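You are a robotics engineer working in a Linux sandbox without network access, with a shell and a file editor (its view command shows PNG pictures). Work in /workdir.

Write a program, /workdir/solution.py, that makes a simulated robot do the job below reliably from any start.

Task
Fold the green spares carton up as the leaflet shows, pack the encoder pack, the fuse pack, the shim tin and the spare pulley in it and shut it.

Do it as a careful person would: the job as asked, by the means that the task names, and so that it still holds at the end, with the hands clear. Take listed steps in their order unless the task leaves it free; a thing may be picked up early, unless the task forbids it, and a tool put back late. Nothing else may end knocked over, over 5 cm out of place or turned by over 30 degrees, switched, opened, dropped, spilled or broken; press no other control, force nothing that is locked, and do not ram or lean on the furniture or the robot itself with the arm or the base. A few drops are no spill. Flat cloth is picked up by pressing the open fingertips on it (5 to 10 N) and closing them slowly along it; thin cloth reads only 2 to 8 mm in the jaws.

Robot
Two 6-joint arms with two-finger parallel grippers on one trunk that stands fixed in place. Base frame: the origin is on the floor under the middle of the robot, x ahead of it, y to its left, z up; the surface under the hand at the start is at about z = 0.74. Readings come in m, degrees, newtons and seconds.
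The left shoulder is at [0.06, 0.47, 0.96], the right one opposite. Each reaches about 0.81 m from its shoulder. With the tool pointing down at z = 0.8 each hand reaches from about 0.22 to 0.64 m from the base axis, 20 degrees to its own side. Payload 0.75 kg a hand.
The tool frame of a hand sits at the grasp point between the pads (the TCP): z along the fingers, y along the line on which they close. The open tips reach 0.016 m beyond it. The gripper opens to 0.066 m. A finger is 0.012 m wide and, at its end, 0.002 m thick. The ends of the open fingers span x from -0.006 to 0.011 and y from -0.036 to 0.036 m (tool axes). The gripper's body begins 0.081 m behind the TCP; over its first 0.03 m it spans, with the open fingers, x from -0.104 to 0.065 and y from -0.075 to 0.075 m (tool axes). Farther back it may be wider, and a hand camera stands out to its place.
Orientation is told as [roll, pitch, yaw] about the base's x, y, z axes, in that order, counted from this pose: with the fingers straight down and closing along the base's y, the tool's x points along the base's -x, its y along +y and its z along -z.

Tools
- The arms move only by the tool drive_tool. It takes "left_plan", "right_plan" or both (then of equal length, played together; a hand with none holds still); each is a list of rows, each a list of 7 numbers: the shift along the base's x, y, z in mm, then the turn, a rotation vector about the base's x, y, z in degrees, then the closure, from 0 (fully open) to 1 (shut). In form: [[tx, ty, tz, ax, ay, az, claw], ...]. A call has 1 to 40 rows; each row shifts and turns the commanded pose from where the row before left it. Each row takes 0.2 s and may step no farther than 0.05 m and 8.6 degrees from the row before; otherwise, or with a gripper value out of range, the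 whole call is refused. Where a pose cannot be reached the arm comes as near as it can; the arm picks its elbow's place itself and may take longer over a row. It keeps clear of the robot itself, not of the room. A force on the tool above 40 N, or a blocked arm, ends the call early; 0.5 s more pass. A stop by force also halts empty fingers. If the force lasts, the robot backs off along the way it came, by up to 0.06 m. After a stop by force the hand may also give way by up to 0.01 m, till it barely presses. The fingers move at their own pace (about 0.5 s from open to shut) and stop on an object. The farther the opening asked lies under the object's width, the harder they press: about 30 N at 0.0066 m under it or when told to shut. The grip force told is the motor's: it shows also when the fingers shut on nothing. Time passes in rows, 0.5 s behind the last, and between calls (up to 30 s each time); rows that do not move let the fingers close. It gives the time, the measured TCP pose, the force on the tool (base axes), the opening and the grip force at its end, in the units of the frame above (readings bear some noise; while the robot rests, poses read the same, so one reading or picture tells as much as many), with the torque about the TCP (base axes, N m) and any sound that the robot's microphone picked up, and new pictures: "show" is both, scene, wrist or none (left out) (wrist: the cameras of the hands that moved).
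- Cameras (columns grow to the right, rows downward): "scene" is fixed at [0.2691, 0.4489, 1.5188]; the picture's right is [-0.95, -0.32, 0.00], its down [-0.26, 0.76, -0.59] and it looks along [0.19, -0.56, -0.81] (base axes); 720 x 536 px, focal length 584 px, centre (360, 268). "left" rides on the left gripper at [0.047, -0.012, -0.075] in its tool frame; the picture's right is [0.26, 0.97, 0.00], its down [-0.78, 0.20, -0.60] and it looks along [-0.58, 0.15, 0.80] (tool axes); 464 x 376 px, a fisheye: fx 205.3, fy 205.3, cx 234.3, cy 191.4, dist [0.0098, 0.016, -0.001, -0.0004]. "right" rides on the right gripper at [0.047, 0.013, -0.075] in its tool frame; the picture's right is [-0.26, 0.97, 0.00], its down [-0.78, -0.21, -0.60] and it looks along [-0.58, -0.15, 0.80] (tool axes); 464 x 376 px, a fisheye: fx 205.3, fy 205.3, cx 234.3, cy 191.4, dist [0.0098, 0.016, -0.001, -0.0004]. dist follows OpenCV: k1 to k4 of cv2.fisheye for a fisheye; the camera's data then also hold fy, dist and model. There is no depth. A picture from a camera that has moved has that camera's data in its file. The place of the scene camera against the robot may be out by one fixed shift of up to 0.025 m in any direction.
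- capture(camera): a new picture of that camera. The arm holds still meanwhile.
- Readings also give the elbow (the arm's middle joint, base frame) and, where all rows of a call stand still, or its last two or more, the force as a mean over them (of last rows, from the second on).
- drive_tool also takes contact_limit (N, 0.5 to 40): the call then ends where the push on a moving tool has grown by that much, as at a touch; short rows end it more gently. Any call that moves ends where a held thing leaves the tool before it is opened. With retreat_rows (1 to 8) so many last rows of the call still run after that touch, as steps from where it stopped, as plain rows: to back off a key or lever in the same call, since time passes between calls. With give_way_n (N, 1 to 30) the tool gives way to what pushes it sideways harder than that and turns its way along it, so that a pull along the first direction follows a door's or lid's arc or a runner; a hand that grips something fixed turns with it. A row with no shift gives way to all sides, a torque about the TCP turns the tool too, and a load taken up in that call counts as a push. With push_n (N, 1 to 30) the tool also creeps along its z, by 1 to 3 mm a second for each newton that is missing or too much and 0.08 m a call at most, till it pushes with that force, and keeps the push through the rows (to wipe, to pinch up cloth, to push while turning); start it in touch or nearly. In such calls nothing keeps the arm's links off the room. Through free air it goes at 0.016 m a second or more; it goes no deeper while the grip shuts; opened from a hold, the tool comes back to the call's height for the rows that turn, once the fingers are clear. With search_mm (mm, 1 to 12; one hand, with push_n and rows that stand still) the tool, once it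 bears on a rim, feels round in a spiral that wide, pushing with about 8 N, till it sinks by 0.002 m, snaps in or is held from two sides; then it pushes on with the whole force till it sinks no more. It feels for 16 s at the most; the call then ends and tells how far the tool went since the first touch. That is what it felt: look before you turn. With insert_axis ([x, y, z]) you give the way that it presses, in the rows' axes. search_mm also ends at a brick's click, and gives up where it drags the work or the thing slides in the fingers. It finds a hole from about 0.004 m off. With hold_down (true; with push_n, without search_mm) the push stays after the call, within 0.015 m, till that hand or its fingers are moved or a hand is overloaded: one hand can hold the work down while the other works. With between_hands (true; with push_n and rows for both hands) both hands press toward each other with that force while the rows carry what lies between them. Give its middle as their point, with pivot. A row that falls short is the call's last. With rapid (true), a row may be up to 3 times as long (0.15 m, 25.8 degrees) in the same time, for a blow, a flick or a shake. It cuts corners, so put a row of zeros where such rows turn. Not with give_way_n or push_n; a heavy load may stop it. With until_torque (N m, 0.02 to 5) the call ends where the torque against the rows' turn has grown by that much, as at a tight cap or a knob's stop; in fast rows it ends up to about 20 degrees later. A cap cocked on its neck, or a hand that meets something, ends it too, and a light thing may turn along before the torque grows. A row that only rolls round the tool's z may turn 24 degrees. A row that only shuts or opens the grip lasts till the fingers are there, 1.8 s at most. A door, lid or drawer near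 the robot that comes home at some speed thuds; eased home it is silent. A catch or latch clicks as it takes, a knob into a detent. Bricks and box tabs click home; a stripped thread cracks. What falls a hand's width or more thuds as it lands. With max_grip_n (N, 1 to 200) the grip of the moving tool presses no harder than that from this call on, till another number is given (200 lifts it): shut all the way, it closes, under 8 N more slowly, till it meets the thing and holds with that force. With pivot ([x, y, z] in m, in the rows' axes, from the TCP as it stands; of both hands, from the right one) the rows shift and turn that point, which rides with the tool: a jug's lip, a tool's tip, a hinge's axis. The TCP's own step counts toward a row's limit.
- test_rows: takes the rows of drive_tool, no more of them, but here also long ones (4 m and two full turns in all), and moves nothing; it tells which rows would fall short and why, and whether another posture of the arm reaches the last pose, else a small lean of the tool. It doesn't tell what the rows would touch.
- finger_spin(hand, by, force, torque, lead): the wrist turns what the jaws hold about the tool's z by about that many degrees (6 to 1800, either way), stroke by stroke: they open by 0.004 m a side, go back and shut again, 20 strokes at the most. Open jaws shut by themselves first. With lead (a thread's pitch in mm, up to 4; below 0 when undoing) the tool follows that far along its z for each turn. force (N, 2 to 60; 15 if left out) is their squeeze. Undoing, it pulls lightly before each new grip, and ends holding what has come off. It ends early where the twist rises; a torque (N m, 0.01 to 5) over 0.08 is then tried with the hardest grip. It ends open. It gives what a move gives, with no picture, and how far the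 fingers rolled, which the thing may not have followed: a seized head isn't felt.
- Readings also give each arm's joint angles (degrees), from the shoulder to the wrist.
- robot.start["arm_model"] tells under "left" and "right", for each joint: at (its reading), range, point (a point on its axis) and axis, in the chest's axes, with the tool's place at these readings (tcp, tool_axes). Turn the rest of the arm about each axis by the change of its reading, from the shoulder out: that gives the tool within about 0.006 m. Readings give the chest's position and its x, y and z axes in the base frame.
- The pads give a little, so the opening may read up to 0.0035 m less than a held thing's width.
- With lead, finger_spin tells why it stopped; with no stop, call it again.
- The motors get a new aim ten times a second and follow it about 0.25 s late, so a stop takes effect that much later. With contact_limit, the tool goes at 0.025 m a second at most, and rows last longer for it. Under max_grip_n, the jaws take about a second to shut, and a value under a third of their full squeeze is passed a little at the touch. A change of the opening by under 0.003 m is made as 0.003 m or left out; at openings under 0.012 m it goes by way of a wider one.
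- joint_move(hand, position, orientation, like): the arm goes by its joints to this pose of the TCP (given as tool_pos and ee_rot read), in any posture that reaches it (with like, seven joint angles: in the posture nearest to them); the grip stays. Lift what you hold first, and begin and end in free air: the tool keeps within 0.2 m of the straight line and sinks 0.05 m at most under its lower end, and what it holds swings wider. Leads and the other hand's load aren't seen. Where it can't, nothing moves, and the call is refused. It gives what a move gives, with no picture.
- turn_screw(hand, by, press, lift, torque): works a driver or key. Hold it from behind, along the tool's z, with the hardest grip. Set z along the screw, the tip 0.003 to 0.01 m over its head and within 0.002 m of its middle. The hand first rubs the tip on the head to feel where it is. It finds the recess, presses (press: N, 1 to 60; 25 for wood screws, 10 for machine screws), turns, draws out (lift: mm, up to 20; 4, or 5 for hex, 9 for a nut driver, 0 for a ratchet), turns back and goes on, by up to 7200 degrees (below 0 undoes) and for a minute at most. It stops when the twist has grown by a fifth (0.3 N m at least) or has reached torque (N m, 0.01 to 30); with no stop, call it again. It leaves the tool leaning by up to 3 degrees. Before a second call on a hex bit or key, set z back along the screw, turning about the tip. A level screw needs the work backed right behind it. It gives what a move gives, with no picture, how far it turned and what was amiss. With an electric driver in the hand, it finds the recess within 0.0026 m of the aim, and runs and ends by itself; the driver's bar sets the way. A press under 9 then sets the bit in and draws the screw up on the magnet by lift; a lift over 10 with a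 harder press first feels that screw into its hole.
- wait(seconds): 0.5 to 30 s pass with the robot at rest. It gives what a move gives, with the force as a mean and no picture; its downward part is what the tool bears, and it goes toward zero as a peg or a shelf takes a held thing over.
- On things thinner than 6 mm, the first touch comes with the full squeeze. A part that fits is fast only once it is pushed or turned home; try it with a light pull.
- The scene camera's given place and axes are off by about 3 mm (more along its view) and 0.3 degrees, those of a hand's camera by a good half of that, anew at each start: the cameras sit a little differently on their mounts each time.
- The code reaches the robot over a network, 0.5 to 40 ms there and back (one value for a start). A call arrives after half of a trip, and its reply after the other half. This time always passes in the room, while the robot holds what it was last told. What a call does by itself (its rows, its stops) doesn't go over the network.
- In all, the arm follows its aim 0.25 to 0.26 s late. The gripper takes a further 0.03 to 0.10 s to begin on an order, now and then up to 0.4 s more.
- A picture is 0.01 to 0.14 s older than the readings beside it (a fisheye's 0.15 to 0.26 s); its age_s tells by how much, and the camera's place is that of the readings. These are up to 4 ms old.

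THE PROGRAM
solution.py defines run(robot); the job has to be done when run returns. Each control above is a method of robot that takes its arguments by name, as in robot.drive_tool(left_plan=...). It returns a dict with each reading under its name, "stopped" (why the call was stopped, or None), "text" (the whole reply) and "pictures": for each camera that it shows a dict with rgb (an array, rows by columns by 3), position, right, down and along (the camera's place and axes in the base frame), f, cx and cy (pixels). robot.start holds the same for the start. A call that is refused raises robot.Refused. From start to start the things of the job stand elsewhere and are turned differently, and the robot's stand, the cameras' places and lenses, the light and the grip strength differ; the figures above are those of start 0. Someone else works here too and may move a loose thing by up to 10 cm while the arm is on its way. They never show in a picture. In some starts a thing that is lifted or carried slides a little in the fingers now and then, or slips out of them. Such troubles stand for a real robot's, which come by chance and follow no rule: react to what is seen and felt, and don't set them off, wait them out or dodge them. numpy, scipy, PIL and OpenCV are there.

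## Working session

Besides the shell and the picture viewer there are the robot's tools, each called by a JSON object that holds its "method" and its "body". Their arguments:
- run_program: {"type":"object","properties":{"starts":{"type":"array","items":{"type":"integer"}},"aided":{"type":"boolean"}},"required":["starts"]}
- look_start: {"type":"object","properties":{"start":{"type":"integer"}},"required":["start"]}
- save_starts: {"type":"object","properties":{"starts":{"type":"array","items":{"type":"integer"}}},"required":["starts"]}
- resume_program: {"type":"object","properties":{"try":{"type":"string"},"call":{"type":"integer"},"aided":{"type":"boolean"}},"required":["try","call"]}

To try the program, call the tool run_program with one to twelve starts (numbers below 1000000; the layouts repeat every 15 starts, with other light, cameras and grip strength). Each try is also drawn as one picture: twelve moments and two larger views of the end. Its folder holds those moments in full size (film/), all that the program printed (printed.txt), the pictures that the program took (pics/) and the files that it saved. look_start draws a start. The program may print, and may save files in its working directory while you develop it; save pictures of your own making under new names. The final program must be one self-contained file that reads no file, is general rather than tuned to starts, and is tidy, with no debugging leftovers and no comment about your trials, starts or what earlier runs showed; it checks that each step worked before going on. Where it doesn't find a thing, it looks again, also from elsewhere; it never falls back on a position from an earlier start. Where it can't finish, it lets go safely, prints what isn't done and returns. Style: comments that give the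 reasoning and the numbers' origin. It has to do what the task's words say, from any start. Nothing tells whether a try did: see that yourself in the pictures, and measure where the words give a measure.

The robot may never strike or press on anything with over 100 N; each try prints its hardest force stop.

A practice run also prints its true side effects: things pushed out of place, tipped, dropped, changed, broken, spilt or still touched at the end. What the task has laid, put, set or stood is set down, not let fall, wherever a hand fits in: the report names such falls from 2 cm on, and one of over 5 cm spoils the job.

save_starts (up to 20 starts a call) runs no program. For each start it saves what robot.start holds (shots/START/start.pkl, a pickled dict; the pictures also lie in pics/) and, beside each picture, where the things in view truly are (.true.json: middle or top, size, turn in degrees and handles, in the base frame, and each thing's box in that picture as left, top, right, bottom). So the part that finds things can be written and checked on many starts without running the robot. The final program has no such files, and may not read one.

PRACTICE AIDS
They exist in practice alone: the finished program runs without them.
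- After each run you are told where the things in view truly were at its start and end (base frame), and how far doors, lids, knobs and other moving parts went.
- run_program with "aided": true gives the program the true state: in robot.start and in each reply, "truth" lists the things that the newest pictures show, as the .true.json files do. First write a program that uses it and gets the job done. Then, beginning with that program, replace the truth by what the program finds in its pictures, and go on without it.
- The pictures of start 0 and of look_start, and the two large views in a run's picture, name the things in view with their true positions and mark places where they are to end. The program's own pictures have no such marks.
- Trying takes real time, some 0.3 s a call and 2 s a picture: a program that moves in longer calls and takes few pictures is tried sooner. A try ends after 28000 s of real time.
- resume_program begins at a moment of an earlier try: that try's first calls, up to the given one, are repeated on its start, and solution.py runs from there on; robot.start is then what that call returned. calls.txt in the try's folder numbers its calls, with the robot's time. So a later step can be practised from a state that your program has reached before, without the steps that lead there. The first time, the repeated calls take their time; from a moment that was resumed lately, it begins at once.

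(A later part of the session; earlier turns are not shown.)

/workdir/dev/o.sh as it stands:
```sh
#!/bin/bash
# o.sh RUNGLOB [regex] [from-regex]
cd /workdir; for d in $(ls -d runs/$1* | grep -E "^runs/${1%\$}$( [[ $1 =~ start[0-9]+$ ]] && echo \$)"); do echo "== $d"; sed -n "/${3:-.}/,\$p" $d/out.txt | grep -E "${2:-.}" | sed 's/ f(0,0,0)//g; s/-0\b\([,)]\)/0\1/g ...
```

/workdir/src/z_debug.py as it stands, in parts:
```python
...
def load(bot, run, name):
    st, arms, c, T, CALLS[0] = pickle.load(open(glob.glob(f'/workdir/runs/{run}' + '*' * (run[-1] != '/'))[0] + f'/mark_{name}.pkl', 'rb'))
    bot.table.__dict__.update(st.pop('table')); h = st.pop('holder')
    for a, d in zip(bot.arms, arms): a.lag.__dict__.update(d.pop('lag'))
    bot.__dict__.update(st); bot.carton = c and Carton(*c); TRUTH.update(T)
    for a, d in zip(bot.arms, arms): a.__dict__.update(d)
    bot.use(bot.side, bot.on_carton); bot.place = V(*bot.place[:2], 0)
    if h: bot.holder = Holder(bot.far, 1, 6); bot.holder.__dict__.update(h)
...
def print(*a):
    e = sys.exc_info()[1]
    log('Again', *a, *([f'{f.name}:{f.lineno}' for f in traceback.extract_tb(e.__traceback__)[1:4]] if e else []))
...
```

```bash
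cd /workdir; W=190 dev/o.sh 062_start13 "." "MARK back" | sed -n '2,200p' | grep -A12 -B14 "STOP" | cut -c1-190
```

```text
   >> #62 bring:1605 r m0.81 fix(0.1,-3.6,-2.6,-1.6,0.7,-0.8) true (346,-3,-1) est (-1.1,4.7,1.1)  lbe=88 rbe=96 wt=85~89 iw=94~90 bw=45 llw=96 rlw=98 lf=71
[787] pick_up:1100 L(271,253,59) e(-1.3,0.2,-0.8) F(2,-1,3) w66/0 
[789] pick_up:1113 L(274,255,27) e(-0.6,-0.6,0.1) F(2,-2,3) w60/0 
[790] pick_up:1114 L(273,256,4) e(-0.7,1.2,-0.8) F(2,-2,4) w60/0 
[793] pick_up:1117 L(273,256,4) e(-0.8,0.9,-1.2) F(0,-1,8) w37/8 
[794] put_in:1774 L(275,255,46) e(0.5,-0.1,0.6) F(0,1,-7) w37/8 
[797] put_in:1777 L(1,164,62) e(-0.7,-0.9,-0.8) F(0,1,-7) w37/9 
[798] put_in:1779 L(-3,65,63) e(5.4,19.0,-0.0) F(-5,13,1) w37/8 left hand out of reach, : row 3 (row 3: the arm would meet the other arm; short by 0.014 m and 0.0 degrees) !!NEAR {'hands': -
   >> #64 put_in:1779 l m0.66 fix(-2.5,0.9,0.2,1.3,-1.5,-1.0) true (346,-3,-1) est (2.5,0.2,-0.5)  lbe=88 rbe=96 wt=85~89 iw=94~90 bw=45 llw=96 rlw=98 lf=71
[799] set_down:1135 L(-9,71,65) e(-0.8,24.9,33.4) F(-6,13,1) w37/8 left hand out of reach, : row 1 (row 1: the arm would meet the other arm; short by 0.017 m and 2.0 degrees) !!NEAR {'hands'
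[800] set_down:1135 L(-9,71,65) e(-0.8,24.8,33.4) F(-5,12,2) w37/9 left hand out of reach, : row 1 (row 1: the arm would meet the other arm; short by 0.009 m and 1.0 degrees) !!NEAR {'hands'
[800] set_down:1135 L(-9,71,65) e(-0.7,24.7,33.5) F(-5,12,1) w37/8 left hand out of reach, : row 1 (row 1: the arm would meet the other arm; short by 0.006 m and 1.0 degrees) !!NEAR {'hands'
[801] set_down:1139 L(-9,71,65) e(-0.7,24.6,58.5) f(0,0,-2) F(-5,11,2) w37/8 left hand out of reach, : row 1 (row 1: the arm would meet the other arm; short by 0.008 m and 0.0 degrees) !!NEA
[802] set_down:1140 L(-8,70,66) e(0.1,24.2,58.9) F(-2,6,2) w43/0 !!NEAR {'hands': -4}
[804] set_down:1142 L(-16,92,95) e(0.0,0.0,0.0) F(1,1,-1) w43/0 STOP stopped in row 8 (left hand): the force on the tool passed its limit at 40 N (the readings are from after the stop); the 
Again Trying to pack the encoder pack: stopped in row 8 (left hand): the force on the tool passed its limit at 40 N (the readings are from after the stop); the commanded pose is now the meas
[805] clear_hands:1912 L(-18,91,87) e(-1.7,-1.5,-7.9) F(6,-10,-1) w43/0 R(-61,-6,99) e(-0.4,0.9,-3.6) F(3,8,-1) w30/0 !!NEAR {'hands': -1}
[808] clear_hands:1919 L(-31,104,116) e(0.5,18.4,-39.5) F(10,-11,-28) w57/0 !!NEAR {'hands': -3}
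[811] clear_hands:1919 R(-72,-13,184) e(-3.5,0.4,-2.7) F(1,1,-4) w44/0 !!NEAR {'hands': -2}
[815] survey:1006 L(348,198,241) e(-2.0,8.2,0.9) F(4,-3,-2) w66/0 R(348,-189,238) e(-2.4,0.9,-1.8) F(1,1,-4) w66/0 !!NEAR {'hands': -2}
[818] work_from:1253 L(44,207,149) e(1.1,3.0,-1.1) F(1,0,4) w66/0 R(48,-197,148) e(-0.1,-0.7,-1.9) F(1,0,3) w66/0 
[821] pick_up:1100 L(273,255,59) e(-1.0,0.0,-1.0) F(0,-1,4) w66/0 
[823] survey:1006 L(350,190,240) e(-0.0,-0.1,-0.0) F(-6,6,-4) w66/0 R(350,-190,239) e(-0.2,0.4,-1.0) F(-6,-6,-3) w66/0 
[827] pick_up:1100 L(273,257,60) e(-0.9,1.5,-0.4) F(1,-2,4) w66/0 
[829] survey:1006 L(351,191,241) e(1.1,0.6,0.9) F(-7,6,-3) w66/0 R(350,-190,240) e(-0.2,0.4,-0.1) F(-2,-2,0) w66/0 
[832] pick_up:1100 L(274,256,60) e(0.1,0.6,-0.3) F(1,-2,4) w66/0 
[834] survey:1006 L(351,190,241) e(1.1,0.2,0.9) F(-6,6,-3) w66/0 R(350,-190,240) e(-0.1,0.3,0.3) F(-3,-2,-2) w66/0 
```

```bash
cd /workdir; W=190 dev/o.sh 062_start4 "." "MARK ear2" | grep -B9 -m1 "STOP" | cut -c1-190;  W=170 dev/o.sh 062_start4 "." "MARK wing1" | head -26
```

```text
[404] raise_front_wall:1443 L(-36,-102,60) e(-1.1,-1.4,-2.6) F(-4,-4,2) w33/0 
   >> #35 raise_front_wall:1443 l m0.84 fix(-1.5,-0.9,1.1,0.6,1.3,1.0) true (392,8,1) est (-5.3,-4.4,-1.9)  ls=82 rs=85 lfe=80 rfe=82 lbe=-40 rbe=-40
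[406] raise_front_wall:1444 R(-142,101,27) e(-1.6,0.6,0.8) F(-1,2,4) w66/0 !!NEAR {'r-platform': 6}
   >> #36 raise_front_wall:1444 r m0.94 fix(-3.0,-1.7,3.8,0.6,-0.4,-1.4) true (392,8,1) est (-5.2,-4.6,-1.6)  ls=82 rs=85 lfe=80 rfe=82 lbe=-40 rbe=-40
[408] raise_front_wall:1445 R(-140,99,11) e(-0.2,1.5,-0.5) F(-2,2,5) w66/0 L(-33,-99,55) e(2.1,0.1,2.3) F(-5,-6,1) w33/0 !!NEAR {'r-platform': 4}
[409] raise_front_wall:1445 L(-32,-97,54) e(2.6,2.5,1.5) F(0,-1,2) w33/0 
[410] raise_front_wall:1445 L(-35,-97,53) e(0.1,1.8,0.0) F(3,1,-2) w33/0 
[412] raise_front_wall:1446 L(-34,-94,25) e(1.2,1.4,-0.3) F(-4,-3,2) w2/20 
[414] raise_front_wall:1447 L(-30,-96,53) e(0.3,-0.7,0.4) F(4,4,-5) w2/20 
[415] raise_front_wall:1448 R(-135,87,3) e(0.0,0.0,0.0) F(1,-4,-1) w66/0 STOP stopped in row 4 (right hand): the force on the tool passed its limit at 40 N (the readings are from after the s
== runs/062_start4
MARK wing1 call 421 t 719.1
[721] work_from:1253 R(45,196,150) e(-1.5,-0.0,-0.1) F(-3,2,-1) w66/0 L(29,-204,149) e(0.1,-0.5,-0.6) F(8,4,-2) w66/0 
[724] fold_wing:1682 R(154,150,25) e(2.2,-0.3,2.7) F(-6,4,8) w65/0 
   >> #61 fold_wing:1682 r m0.87 fix(-2.0,-2.8,1.4,0.7,1.1,-0.6) true (349,5,-1) est (-0.3,2.2,-0.9)  lbe=88 rbe=92 bw=12 llw=94
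[725] fold_wing:1683 R(158,133,21) e(4.2,-7.2,15.3) F(-9,5,18) w64/0 
[726] fold_wing:1683 R(158,134,20) e(4.4,-6.2,14.4) F(-3,0,21) w62/0 
[727] fold_wing:1683 R(159,134,20) e(4.6,-6.2,14.4) F(-3,1,25) w62/0 
[729] fold_wing:1684 R(178,115,21) e(15.7,3.0,18.4) F(-9,9,24) w63/0 
[732] pin_lid:1654 L(138,-15,50) e(0.3,-0.2,1.5) F(1,0,2) w50/0 
   >> #62 pin_lid:1654 l m0.70 fix(-1.6,-6.9,0.5,0.5,1.9,-1.7) true (351,7,2) est (-2.3,0.6,-3.4)  lbe=88 rbe=92 bw=12 llw=94
[734] pin_lid:1655 L(140,-15,18) e(0.5,0.3,2.2) F(-5,-3,2) w50/0 
[735] press_down:1204 L(140,-16,14) e(0.3,-0.8,1.7) F(-8,-7,5) w50/0 
[736] press_down:1205 L(141,-16,6) e(0.7,-1.4,3.0) f(0,0,-6) F(-10,-8,16) w50/1 
[738] press_down:1209 L(141,-16,6) e(0.0,-0.0,-0.0) f(0,0,-14) F(5,6,14) w50/0 
[739] fold_flap:1665 R(151,91,23) e(-11.0,-12.6,-0.4) f(0,-4,3) F(0,-1,-5) w66/0 
[740] fold_flap:1666 R(152,84,28) e(-9.6,-11.2,0.6) f(0,-5,1) F(-2,1,-2) w66/0 L(141,-16,6) e(-0.2,0.1,0.2) f(0,2,-14) F(1,-1,15) w50/1 
[741] fold_flap:1666 R(154,83,23) e(-7.6,-3.4,-5.4) f(0,-3,-1) F(-7,5,4) w66/0 L(141,-16,6) e(-0.2,0.0,0.1) f(0,2,-14) F(6,3,14) w50/0 
[741] fold_flap:1666 R(157,76,22) e(-5.1,-0.7,-4.1) f(1,-2,-1) F(-6,5,4) w66/0 L(141,-16,6) e(-0.2,-0.0,0.2) f(0,1,-14) F(1,-1,14) w50/0 
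[742] fold_flap:1666 R(162,74,15) e(0.4,5.0,-5.6) f(3,-2,-2) F(-6,5,3) w66/0 L(141,-16,6) e(-0.2,-0.0,0.2) f(-1,1,-14) F(7,4,14) w50/0 
[743] fold_flap:1666 R(166,68,13) e(4.2,5.2,0.2) f(2,-1,-1) F(-6,5,7) w65/0 L(141,-16,6) e(-0.2,-0.0,0.1) f(-1,1,-14) F(-2,-2,15) w50/0 
[744] fold_flap:1666 R(167,66,12) e(4.8,3.6,-0.3) f(3,-2,-2) F(-6,5,8) w65/0 L(141,-16,6) e(-0.1,0.1,0.1) f(-1,2,-14) F(8,3,14) w50/0 
[755] fold_flap:1668 R(162,97,21) e(-0.1,2.0,-6.1) F(7,-6,-6) w66/0 
[757] fold_flap:1670 R(151,126,101) e(0.1,2.5,-4.4) F(8,-5,-4) w66/0 
[760] fold_flap:1672 L(133,-16,48) e(-1.0,0.3,-3.0) F(10,9,-6) w50/0 
[764] fold_flap:1673 L(32,-203,149) e(1.1,0.3,-0.9) F(8,4,-2) w66/0 
```

View /workdir/runs/062_start4/film.png

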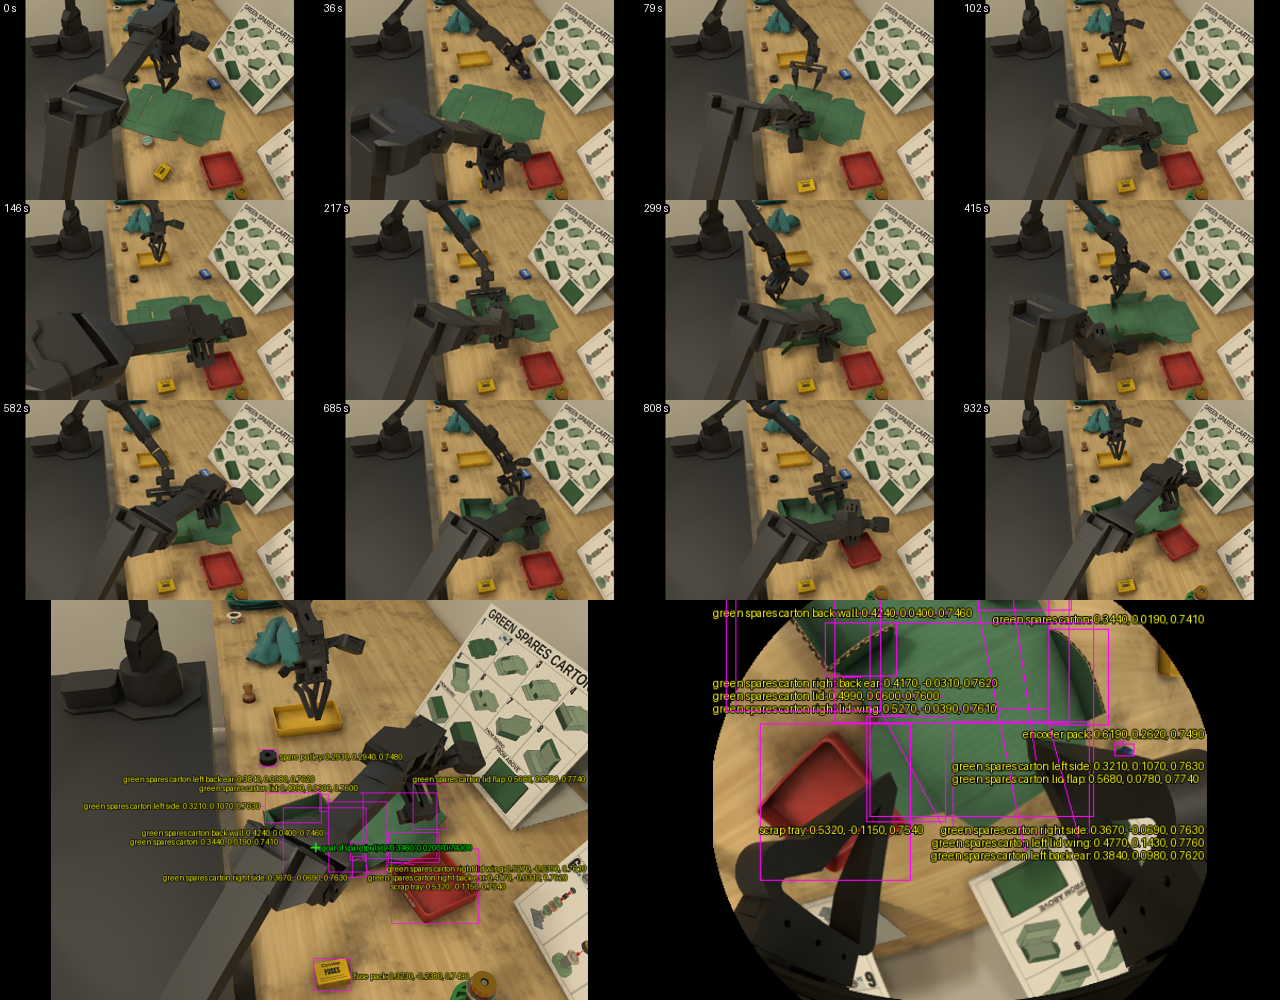

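```bash
cd /workdir; ls shots | tr '\n' ' '; python3 - <<'E'
import json,glob
for s in range(15):
    T={}
    for f in glob.glob(f'shots/{s}/**/*.true.json',recursive=True):
        d=json.load(open(f)); d=d if isinstance(d,list) else d.get('things',d)
        for t in d: T[t['name']]=t
    o=[]
    for n,t in T.items():
        if 'carton' in n or n in('encoder pack','fuse pack','shim tin','spare pulley'): continue
        c=t.get('centre') or t.get('top'); 
        if c[0]<.72 and abs(c[1])<.45: o.append(f"{n}({c[0]*1000:.0f},{c[1]*1000:.0f})"+(str([round(x*1000) for x in t['size']]) if s==4 else ''))
    print(s,' '.join(sorted(o)))
E
```

```text
0 1 10 11 12 13 14 2 3 4 5 6 7 8 9 0 
1 
2 scrap tray(505,-370)
3 scrap tray(505,-320)
4 yellow tray(405,420)[160, 100, 25]
5 yellow tray(405,320)
6 scrap tray(505,-220)
7 scrap tray(505,-220) yellow tray(405,420)
8 yellow tray(405,370)
9 scrap tray(505,-320)
10 
11 yellow tray(405,370)
12 
13 yellow tray(405,320)
14 yellow tray(405,320)
```

```bash
cd /workdir; W=175 dev/o.sh 062_start6 "fold_flap:166[56]|fold_wing|>>|Again|MARK|press_down:1209|fold_tuck" "MARK bear2" | sed -E 's/ L\(1[34].*//; s/ R\(1[3-7].,-?[0-9]+,[4-8]\) e.*-(14|20)\).*//; s/ fix\([^)]*\)//' | sed -n '6,22p;48,66p'
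```

```text
[603] fold_wing:1682 L(153,151,25) e(0.9,1.0,2.6) F(-5,3,4) w66/0 
   >> #49 fold_wing:1682 l m0.84 true (346,22,-1) est (1.6,-1.8,-0.4)  lbe=86 rbe=88 bw=16
[605] fold_wing:1683 L(153,140,6) e(-0.9,0.1,-0.4) F(-6,4,4) w66/0 
[606] fold_wing:1684 L(161,111,2) e(-0.5,-0.7,-1.0) F(-7,4,4) w66/0 
   >> #50 pin_lid:1654 r m0.85 true (346,22,-1) est (1.5,-1.8,-0.2)  lbe=86 rbe=88 bw=16
[615] press_down:1209
[617] fold_flap:1665 L(160,104,15) e(-2.0,1.2,-8.4) f(0,-4,3) F(2,3,-11) w66/0 
[617] fold_flap:1666 L(160,100,18) e(-1.0,5.2,-9.1) f(0,-5,1) F(1,5,-10) w66/0
[618] fold_flap:1666 L(159,79,32) e(-2.8,-5.9,4.0) f(-2,-4,3) F(2,3,-3) w66/0
[619] fold_flap:1666 L(150,62,28) e(-11.9,-13.9,1.5) f(-1,-4,0) F(-8,5,3) w66/0
[620] fold_flap:1666 L(159,68,17) e(-2.6,-0.6,-3.4) f(2,-2,-3) F(-8,4,4) w66/0
[620] fold_flap:1666 L(165,67,10) e(3.1,5.2,-2.9) f(1,1,-2) F(-7,5,4) w66/0
[621] fold_flap:1666 L(163,66,10) e(1.6,3.4,-2.8) f(0,1,-1) F(-2,1,-1) w66/0
[643] fold_wing:1687
   >> #51 fold_wing:1688 l m0.91 true (346,22,-1) est (0.8,-0.1,0.3)  lbe=86 rbe=88 bw=15 llw=43
Again Trying to fold the left wing: the left wing stands at 46 degrees only fold_wing:1688 check_fold:1300
[657] fold_wing:1682 L(153,149,23) e(1.1,-1.1,1.3) F(-5,2,4) w66/0 
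[722] fold_flap:1666 R(161,79,34) e(-1.4,-6.5,5.6) f(-2,-4,2) F(-7,8,4) w66/0
[723] fold_flap:1666 R(160,72,28) e(-2.5,-4.1,1.9) f(-2,-2,-1) F(-6,7,5) w66/0
[724] fold_flap:1666 R(159,66,19) e(-3.2,-1.7,-1.5) f(-2,0,-3) F(-6,6,7) w66/0
[724] fold_flap:1666 R(159,62,9) e(-3.1,0.4,-3.5) f(-2,1,-3) F(-9,7,9) w66/0
[725] fold_flap:1666 R(160,62,9) e(-2.2,0.1,-3.3) f(-1,1,-3) F(7,-5,-2) w66/0
[747] fold_wing:1687 R(136,73,93) e(0.6,-2.1,2.8) F(-12,11,0) w66/0 
   >> #59 fold_wing:1688 r m0.78 true (346,24,-1) est (1.2,-2.0,-0.0)  lbe=86 rbe=88 bw=15 llw=97 rlw=102
MARK wing2 call 427 t 748.4
   >> #60 grip_front:1575 r m0.83 true (346,24,-1) est (-0.3,-3.3,-0.8)  lbe=86 rbe=88 bw=15 llw=97 rlw=102
   >> #61 bring:1605 r m0.84 true (384,-88,92) est (0.1,-1.7,-1.3)  lbe=86 rbe=88 bw=15 llw=97 rlw=102
[770] fold_tuck:1697 L(275,-1,27) e(-0.1,-0.9,1.7) F(2,4,3) w40/0 
   >> #62 fold_tuck:1697 l m0.88 true (384,-88,92) est (0.2,-2.8,-0.5)  lbe=86 rbe=88 bw=15 llw=97 rlw=102
[771] fold_tuck:1698 L(269,1,6) e(1.3,0.9,-1.2) F(4,6,3) w40/0 
[772] fold_tuck:1698 L(269,1,6) e(0.9,1.4,-1.2) F(2,2,-2) w40/0 
[773] fold_tuck:1698 L(268,0,7) e(0.2,-0.2,0.0) F(-1,0,-5) w40/0 
[775] fold_tuck:1699 L(249,-5,4) e(6.5,-4.8,1.3) F(6,4,6) w40/0 
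   >> #63 pin_lid:1654 r m0.85 true (385,-100,92) est (-0.9,8.7,-0.4) tilt 7 lbe=86 rbe=88 bw=15~10 llw=97 rlw=102
[784] press_down:1209 R(172,-3,11) e(-0.3,0.1,-0.1) f(0,0,-20) F(9,-7,20) w51/0 
[786] fold_flap:1665 L(217,7,31) e(-16.1,7.4,7.1) f(-7,0,4) F(1,0,-6) w40/0 
```

```bash
cd /workdir; grep -h "out of reach" runs/0[456]*/out.txt | sed -E 's/^\[[0-9]+\] ([a-z_]+):[0-9]+ .*(left|right) hand out of reach[^(]*\(row [0-9]+: ([^;]*); short by ([0-9.]+) m and ([0-9.]+).*/\1 \3 \4 \5/' | cut -c1-100 | sort | uniq -c | sort -rn | head -20; cat dev/fake.py; W=200 dev/o.sh 062_start6 "fold_side|Again" "MARK out" | head -9 | cut -c1-160
```

```text
      3 raise_front_wall the arm would meet the robot's body 0.005 0.0
      2 raise_front_wall the arm would meet the robot's body 0.008 0.0
      2 raise_front_wall the arm would meet the robot's body 0.007 0.0
      1 set_down the arm would meet the other arm 0.017 2.0
      1 set_down the arm would meet the other arm 0.009 1.0
      1 set_down the arm would meet the other arm 0.008 0.0
      1 set_down the arm would meet the other arm 0.006 1.0
      1 raise_front_wall the arm would meet the robot's body 0.029 1.0
      1 raise_front_wall the arm would meet the robot's body 0.012 0.0
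      1 raise_front_wall the arm would meet the robot's body 0.008 1.0
      1 raise_front_wall the arm would meet the robot's body 0.006 0.0
      1 raise_front_wall the arm would meet the robot's body 0.004 0.0
      1 raise_front_wall the arm would meet the robot's body 0.003 0.0
      1 put_in the arm would meet the other arm 0.014 0.0
      1 [519] float_lid:1564 R(-64,-6,17) e(-1.8,-4.7,-0.2) f(0,0,-8) F(-4,-9,12) w8/34 right hand out of re
# kinematic dry run: exec this, then b=fake(pose, angles); call steps; prints clearances and joint extremes
import glob,sys
exec(compile(''.join(open(f).read() for f in sorted(glob.glob('/workdir/src/[a-z]_*.py'))),'all','exec'))
class FR:
    start={'left_tool_pos':[.35,.15,.95],'right_tool_pos':[.35,-.15,.95],'left_ee_rot':[0,0,0],'right_ee_rot':[0,0,0],'left_width':.066,'right_width':.066}
    last=dict(t=0,left_force=[0,0,0],right_force=[0,0,0],left_gripper_force=0,right_gripper_force=0)
Q=[]
_c=caller
def caller():
    st=[f for f in traceback.extract_stack()[:-1] if f.name not in ('_m','move','glide','_move','caller','servo','approach','check_fold','transfer','_servo')]
    return f'{st[-1].name}:{st[-1].lineno}'
def _m(s,near=(),far=(),step=25,swing=6,rest=0,**o):
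    for a,w in ((s.near,near),(s.far,far)):
        if not w: continue
        for pt in a.path(w,step,swing):
            a.goal=a.pose=a.as_read(*pt[:2]); a.width=pt[2]; a.opening=max(pt[2],9); a.force=pt[3]; q=a.joints(a.goal); jump=abs(q-a.q).max(); a.q=q
            d=norm(a.goal[0]-200*a.goal[1][:,2]-a.shoulder); m=np.minimum(q-LOWEST,HIGHEST-q).min()
            if m<6 or d>590 or jump>25 or abs(q[4])<10: Q.append(f'   !!JOINT {caller()} {a.name} {fmt(q)} d{d:.0f} jump{jump:.0f}')
    if Q: log(Q[-1], len(Q)); Q.clear()
    return 'click'
Bot.look=lambda s,*a,**k:None; Bot.wait=lambda s,t:''; Arm.learn=lambda s:None
def mark(*a): pass
def fake(pose,angles,place=None,side=1):
    b=Bot(FR()); b.carton=Carton(pose); b.carton.angles.update(angles); b.place=place or (385,pose[1],295); b.use(side,True)
    for a in b.arms: a.hold_fix=a.fix
    return b
def report(all=False):
    seen=set()
    for l in OUT:
        k=l.split()[1]+l.split()[2][:1]
        if k in seen and not all: continue
        if '!!' in l: seen.add(k)
        if all or '!!' in l: print(l.replace(' e(0.0,0.0,0.0)','').replace(' F(0,0,0)','').replace(' f(0,0,0)','')[:170])
    OUT.clear()
LOCKED={n:90 for n in ('left side','right side','left front ear','right front ear','front wall','wall top','inner wall')}
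== runs/062_start6
[135] fold_side:1379 R(-1,82,31) e(-0.6,1.7,-1.4) f(0,-4,-1) F(-5,8,4) w66/1 
   >> #12 fold_side:1381 r m0.90 fix(-3.0,0.8,-7.6,-3.2,-3.0,3.1) true (393,30,2) est (8.1,0.7,0.9)  ls=16 rs=110
[136] fold_side:1382 R(-5,73,25) e(-5.3,0.8,-3.3) f(0,-3,-2) F(-8,11,6) w66/0 L(-7,-13,6) e(-0.0,-1.5,-0.2) f(0,2,-14) F(2,-1,11) w66/0 
[137] fold_side:1382 R(-3,69,23) e(-3.3,1.3,-0.9) f(2,-5,-4) F(-9,13,11) w66/0 L(-6,-15,6) e(1.1,-3.6,-0.1) f(-1,3,-14) F(2,-2,13) w66/0 
[138] fold_side:1382 R(1,64,22) e(-0.1,1.7,1.2) f(4,-8,-8) F(-11,15,12) w66/0 L(-5,-15,6) e(1.8,-3.6,0.2) f(-2,5,-14) F(4,-3,11) w66/0 
[139] fold_side:1382 R(3,61,20) e(1.5,0.7,2.8) f(6,-11,-11) F(-12,17,18) w65/0 L(-5,-15,6) e(1.6,-3.7,0.0) f(-2,7,-14) F(4,-5,12) w66/0 
[140] fold_side:1382 R(3,59,17) e(1.9,-0.9,-0.4) f(7,-12,-14) F(-10,13,15) w65/0 L(-6,-15,6) e(1.4,-3.6,0.0) f(-2,7,-14) F(3,-6,12) w66/0 
[154] fold_side:1384 R(-1,121,28) e(-1.1,0.6,-1.6) F(8,-4,-6) w66/0 
```

```bash
cd /workdir; W=170 dev/o.sh 062_start6 "." "MARK out" | sed -n '3,40p' | grep -E ">>|Again|prise_up:13[45]" | sed -E 's/ F\([^)]*\)//' | head -16; for s in 0 1 4 13; do W=170 dev/o.sh 062_start$s ">>.*fold_side:13(81|88)" | grep ">>" | sed -E 's/.*fold_side:[0-9]+ //; s/ true \([^)]*\)//; s/ [lr][fb]e=[-0-9~]*//g'; done
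```

```text
   >> #9 hold:1224 l m0.90 fix(-1.0,-0.7,-0.2,0.5,-1.5,-0.4) true (390,28,1) est (-1.0,-1.7,0.5)  
   >> #10 prise_up:1331 r m0.83 fix(-4.2,0.4,-7.6,-3.2,-2.6,3.4) true (391,27,2) est (5.1,1.3,0.4)  
   >> #11 prise_up:1333 r m0.91 fix(3.1,5.2,-1.4,-1.6,-3.6,3.4) true (391,27,2) est (4.8,1.1,0.1)  
[97] prise_up:1348 R(0,134,2) e(-0.4,-1.3,2.2) f(1,-9,-3) w66/1 
[101] prise_up:1349 R(2,106,110) e(1.8,-2.3,2.4) f(1,-8,-3) w66/1 
[109] prise_up:1353 R(-1,150,49) e(-0.7,2.0,-3.0) w66/0 
[111] prise_up:1355 R(0,149,11) e(0.0,2.9,-0.9) w66/0 
[116] prise_up:1356 R(-1,69,144) e(-0.7,1.3,-0.7) f(0,-1,1) w66/1 
[124] prise_up:1358 R(0,123,3) e(0.2,-0.4,1.2) w66/0 
   >> #12 fold_side:1381 r m0.90 fix(-3.0,0.8,-7.6,-3.2,-3.0,3.1) true (393,30,2) est (8.1,0.7,0.9)  ls=16 rs=110
   >> #13 fold_side:1388 r m0.65 fix(-1.5,0.5,-6.4,-3.6,-3.1,2.3) true (391,34,5) est (11.3,-0.8,1.0)  ls=16 rs=95~61 rfe=-43~-24 rbe=-43~-26
Again Trying to fold the right side up: the right side has not stayed up fold_side:1390
r m0.90 fix(6.6,-1.9,3.8,0.5,0.9,-1.7) est (-1.2,4.3,2.9)  ls=16 rs=113 llw=6~0
r m0.91 fix(9.0,0.6,3.4,0.7,0.7,-2.4) est (-0.7,7.1,1.9)  ls=16 rs=96 llw=6~0
l m0.94 fix(-1.2,-0.3,1.5,-0.2,-2.0,-0.1) est (3.6,-0.7,0.9)  ls=117 rs=83
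l m0.95 fix(-0.1,-0.6,0.1,-0.6,-2.3,0.2) est (4.0,-1.8,1.3)  ls=96 rs=83
r m0.90 fix(-0.2,-3.6,3.1,1.2,-0.2,2.5) est (3.4,-7.9,-0.6)  ls=15 rs=108
r m0.91 fix(2.0,-3.0,1.9,1.3,-0.4,1.8) est (5.8,-6.5,-0.6)  ls=15 rs=96
l m0.94 fix(0.1,-1.3,-1.8,0.6,-1.6,0.3) est (2.4,-3.9,0.2)  ls=115 rs=82
l m0.95 fix(0.6,-1.0,-2.0,0.4,-1.6,0.4) est (1.5,-4.2,-0.0)  ls=96 rs=82
r m0.91 fix(-6.2,-7.7,1.8,0.5,0.1,-0.6) est (-4.5,-6.2,-1.3)  ls=16 rs=112 llw=6~0
r m0.91 fix(-3.8,-6.0,2.6,1.1,-0.1,-1.1) est (-2.1,-5.2,-1.8)  ls=16 rs=96 llw=6~0
l m0.95 fix(-2.9,-3.8,2.0,-0.4,2.4,0.6) est (-1.7,-3.7,-0.5)  ls=115 rs=81 llw=6~0
l m0.95 fix(-2.4,-2.5,1.0,-0.5,2.4,0.8) est (-3.8,-3.2,-1.0)  ls=96 rs=82 llw=6~0
r m0.90 fix(-3.7,-5.9,0.9,0.7,2.9,-0.3) est (2.5,-9.7,-1.5)  ls=15 rs=110 llw=6~0
r m0.90 fix(-2.1,-5.7,0.2,1.0,2.8,-0.8) est (4.8,-8.3,-1.4)  ls=15 rs=96 llw=6~0
l m0.95 fix(-3.4,-2.9,-3.4,1.0,-0.2,-0.9) est (3.1,-2.0,0.3)  ls=115 rs=82
l m0.95 fix(-2.8,-2.0,-4.1,0.9,-0.0,-0.8) est (3.1,-1.7,0.1)  ls=96 rs=82
```

```bash
cd /workdir; python3 dev/rl.py "'062_start6',13" "'062_start6',13,None,{'right front ear':-42,'right back ear':-42,'right side':95}" | cut -c1-220
```

```text
062_start6 13 m0.65 0.6s [-1.5  0.5 -6.4 -3.6 -3.1  2.3] [11.3 -0.8  1. ] {'right side': (61, 95), 'right front ear': (-24, -43), 'right back ear': (-26, -43)}
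062_start6 13 m0.90 0.6s [-0.6  0.  -8.3 -3.1 -2.9  2.2] [9.2 0.3 0.4] {'right side': (93, 95), 'right front ear': (-41, -43), 'right back ear': (-42, -43)}
```

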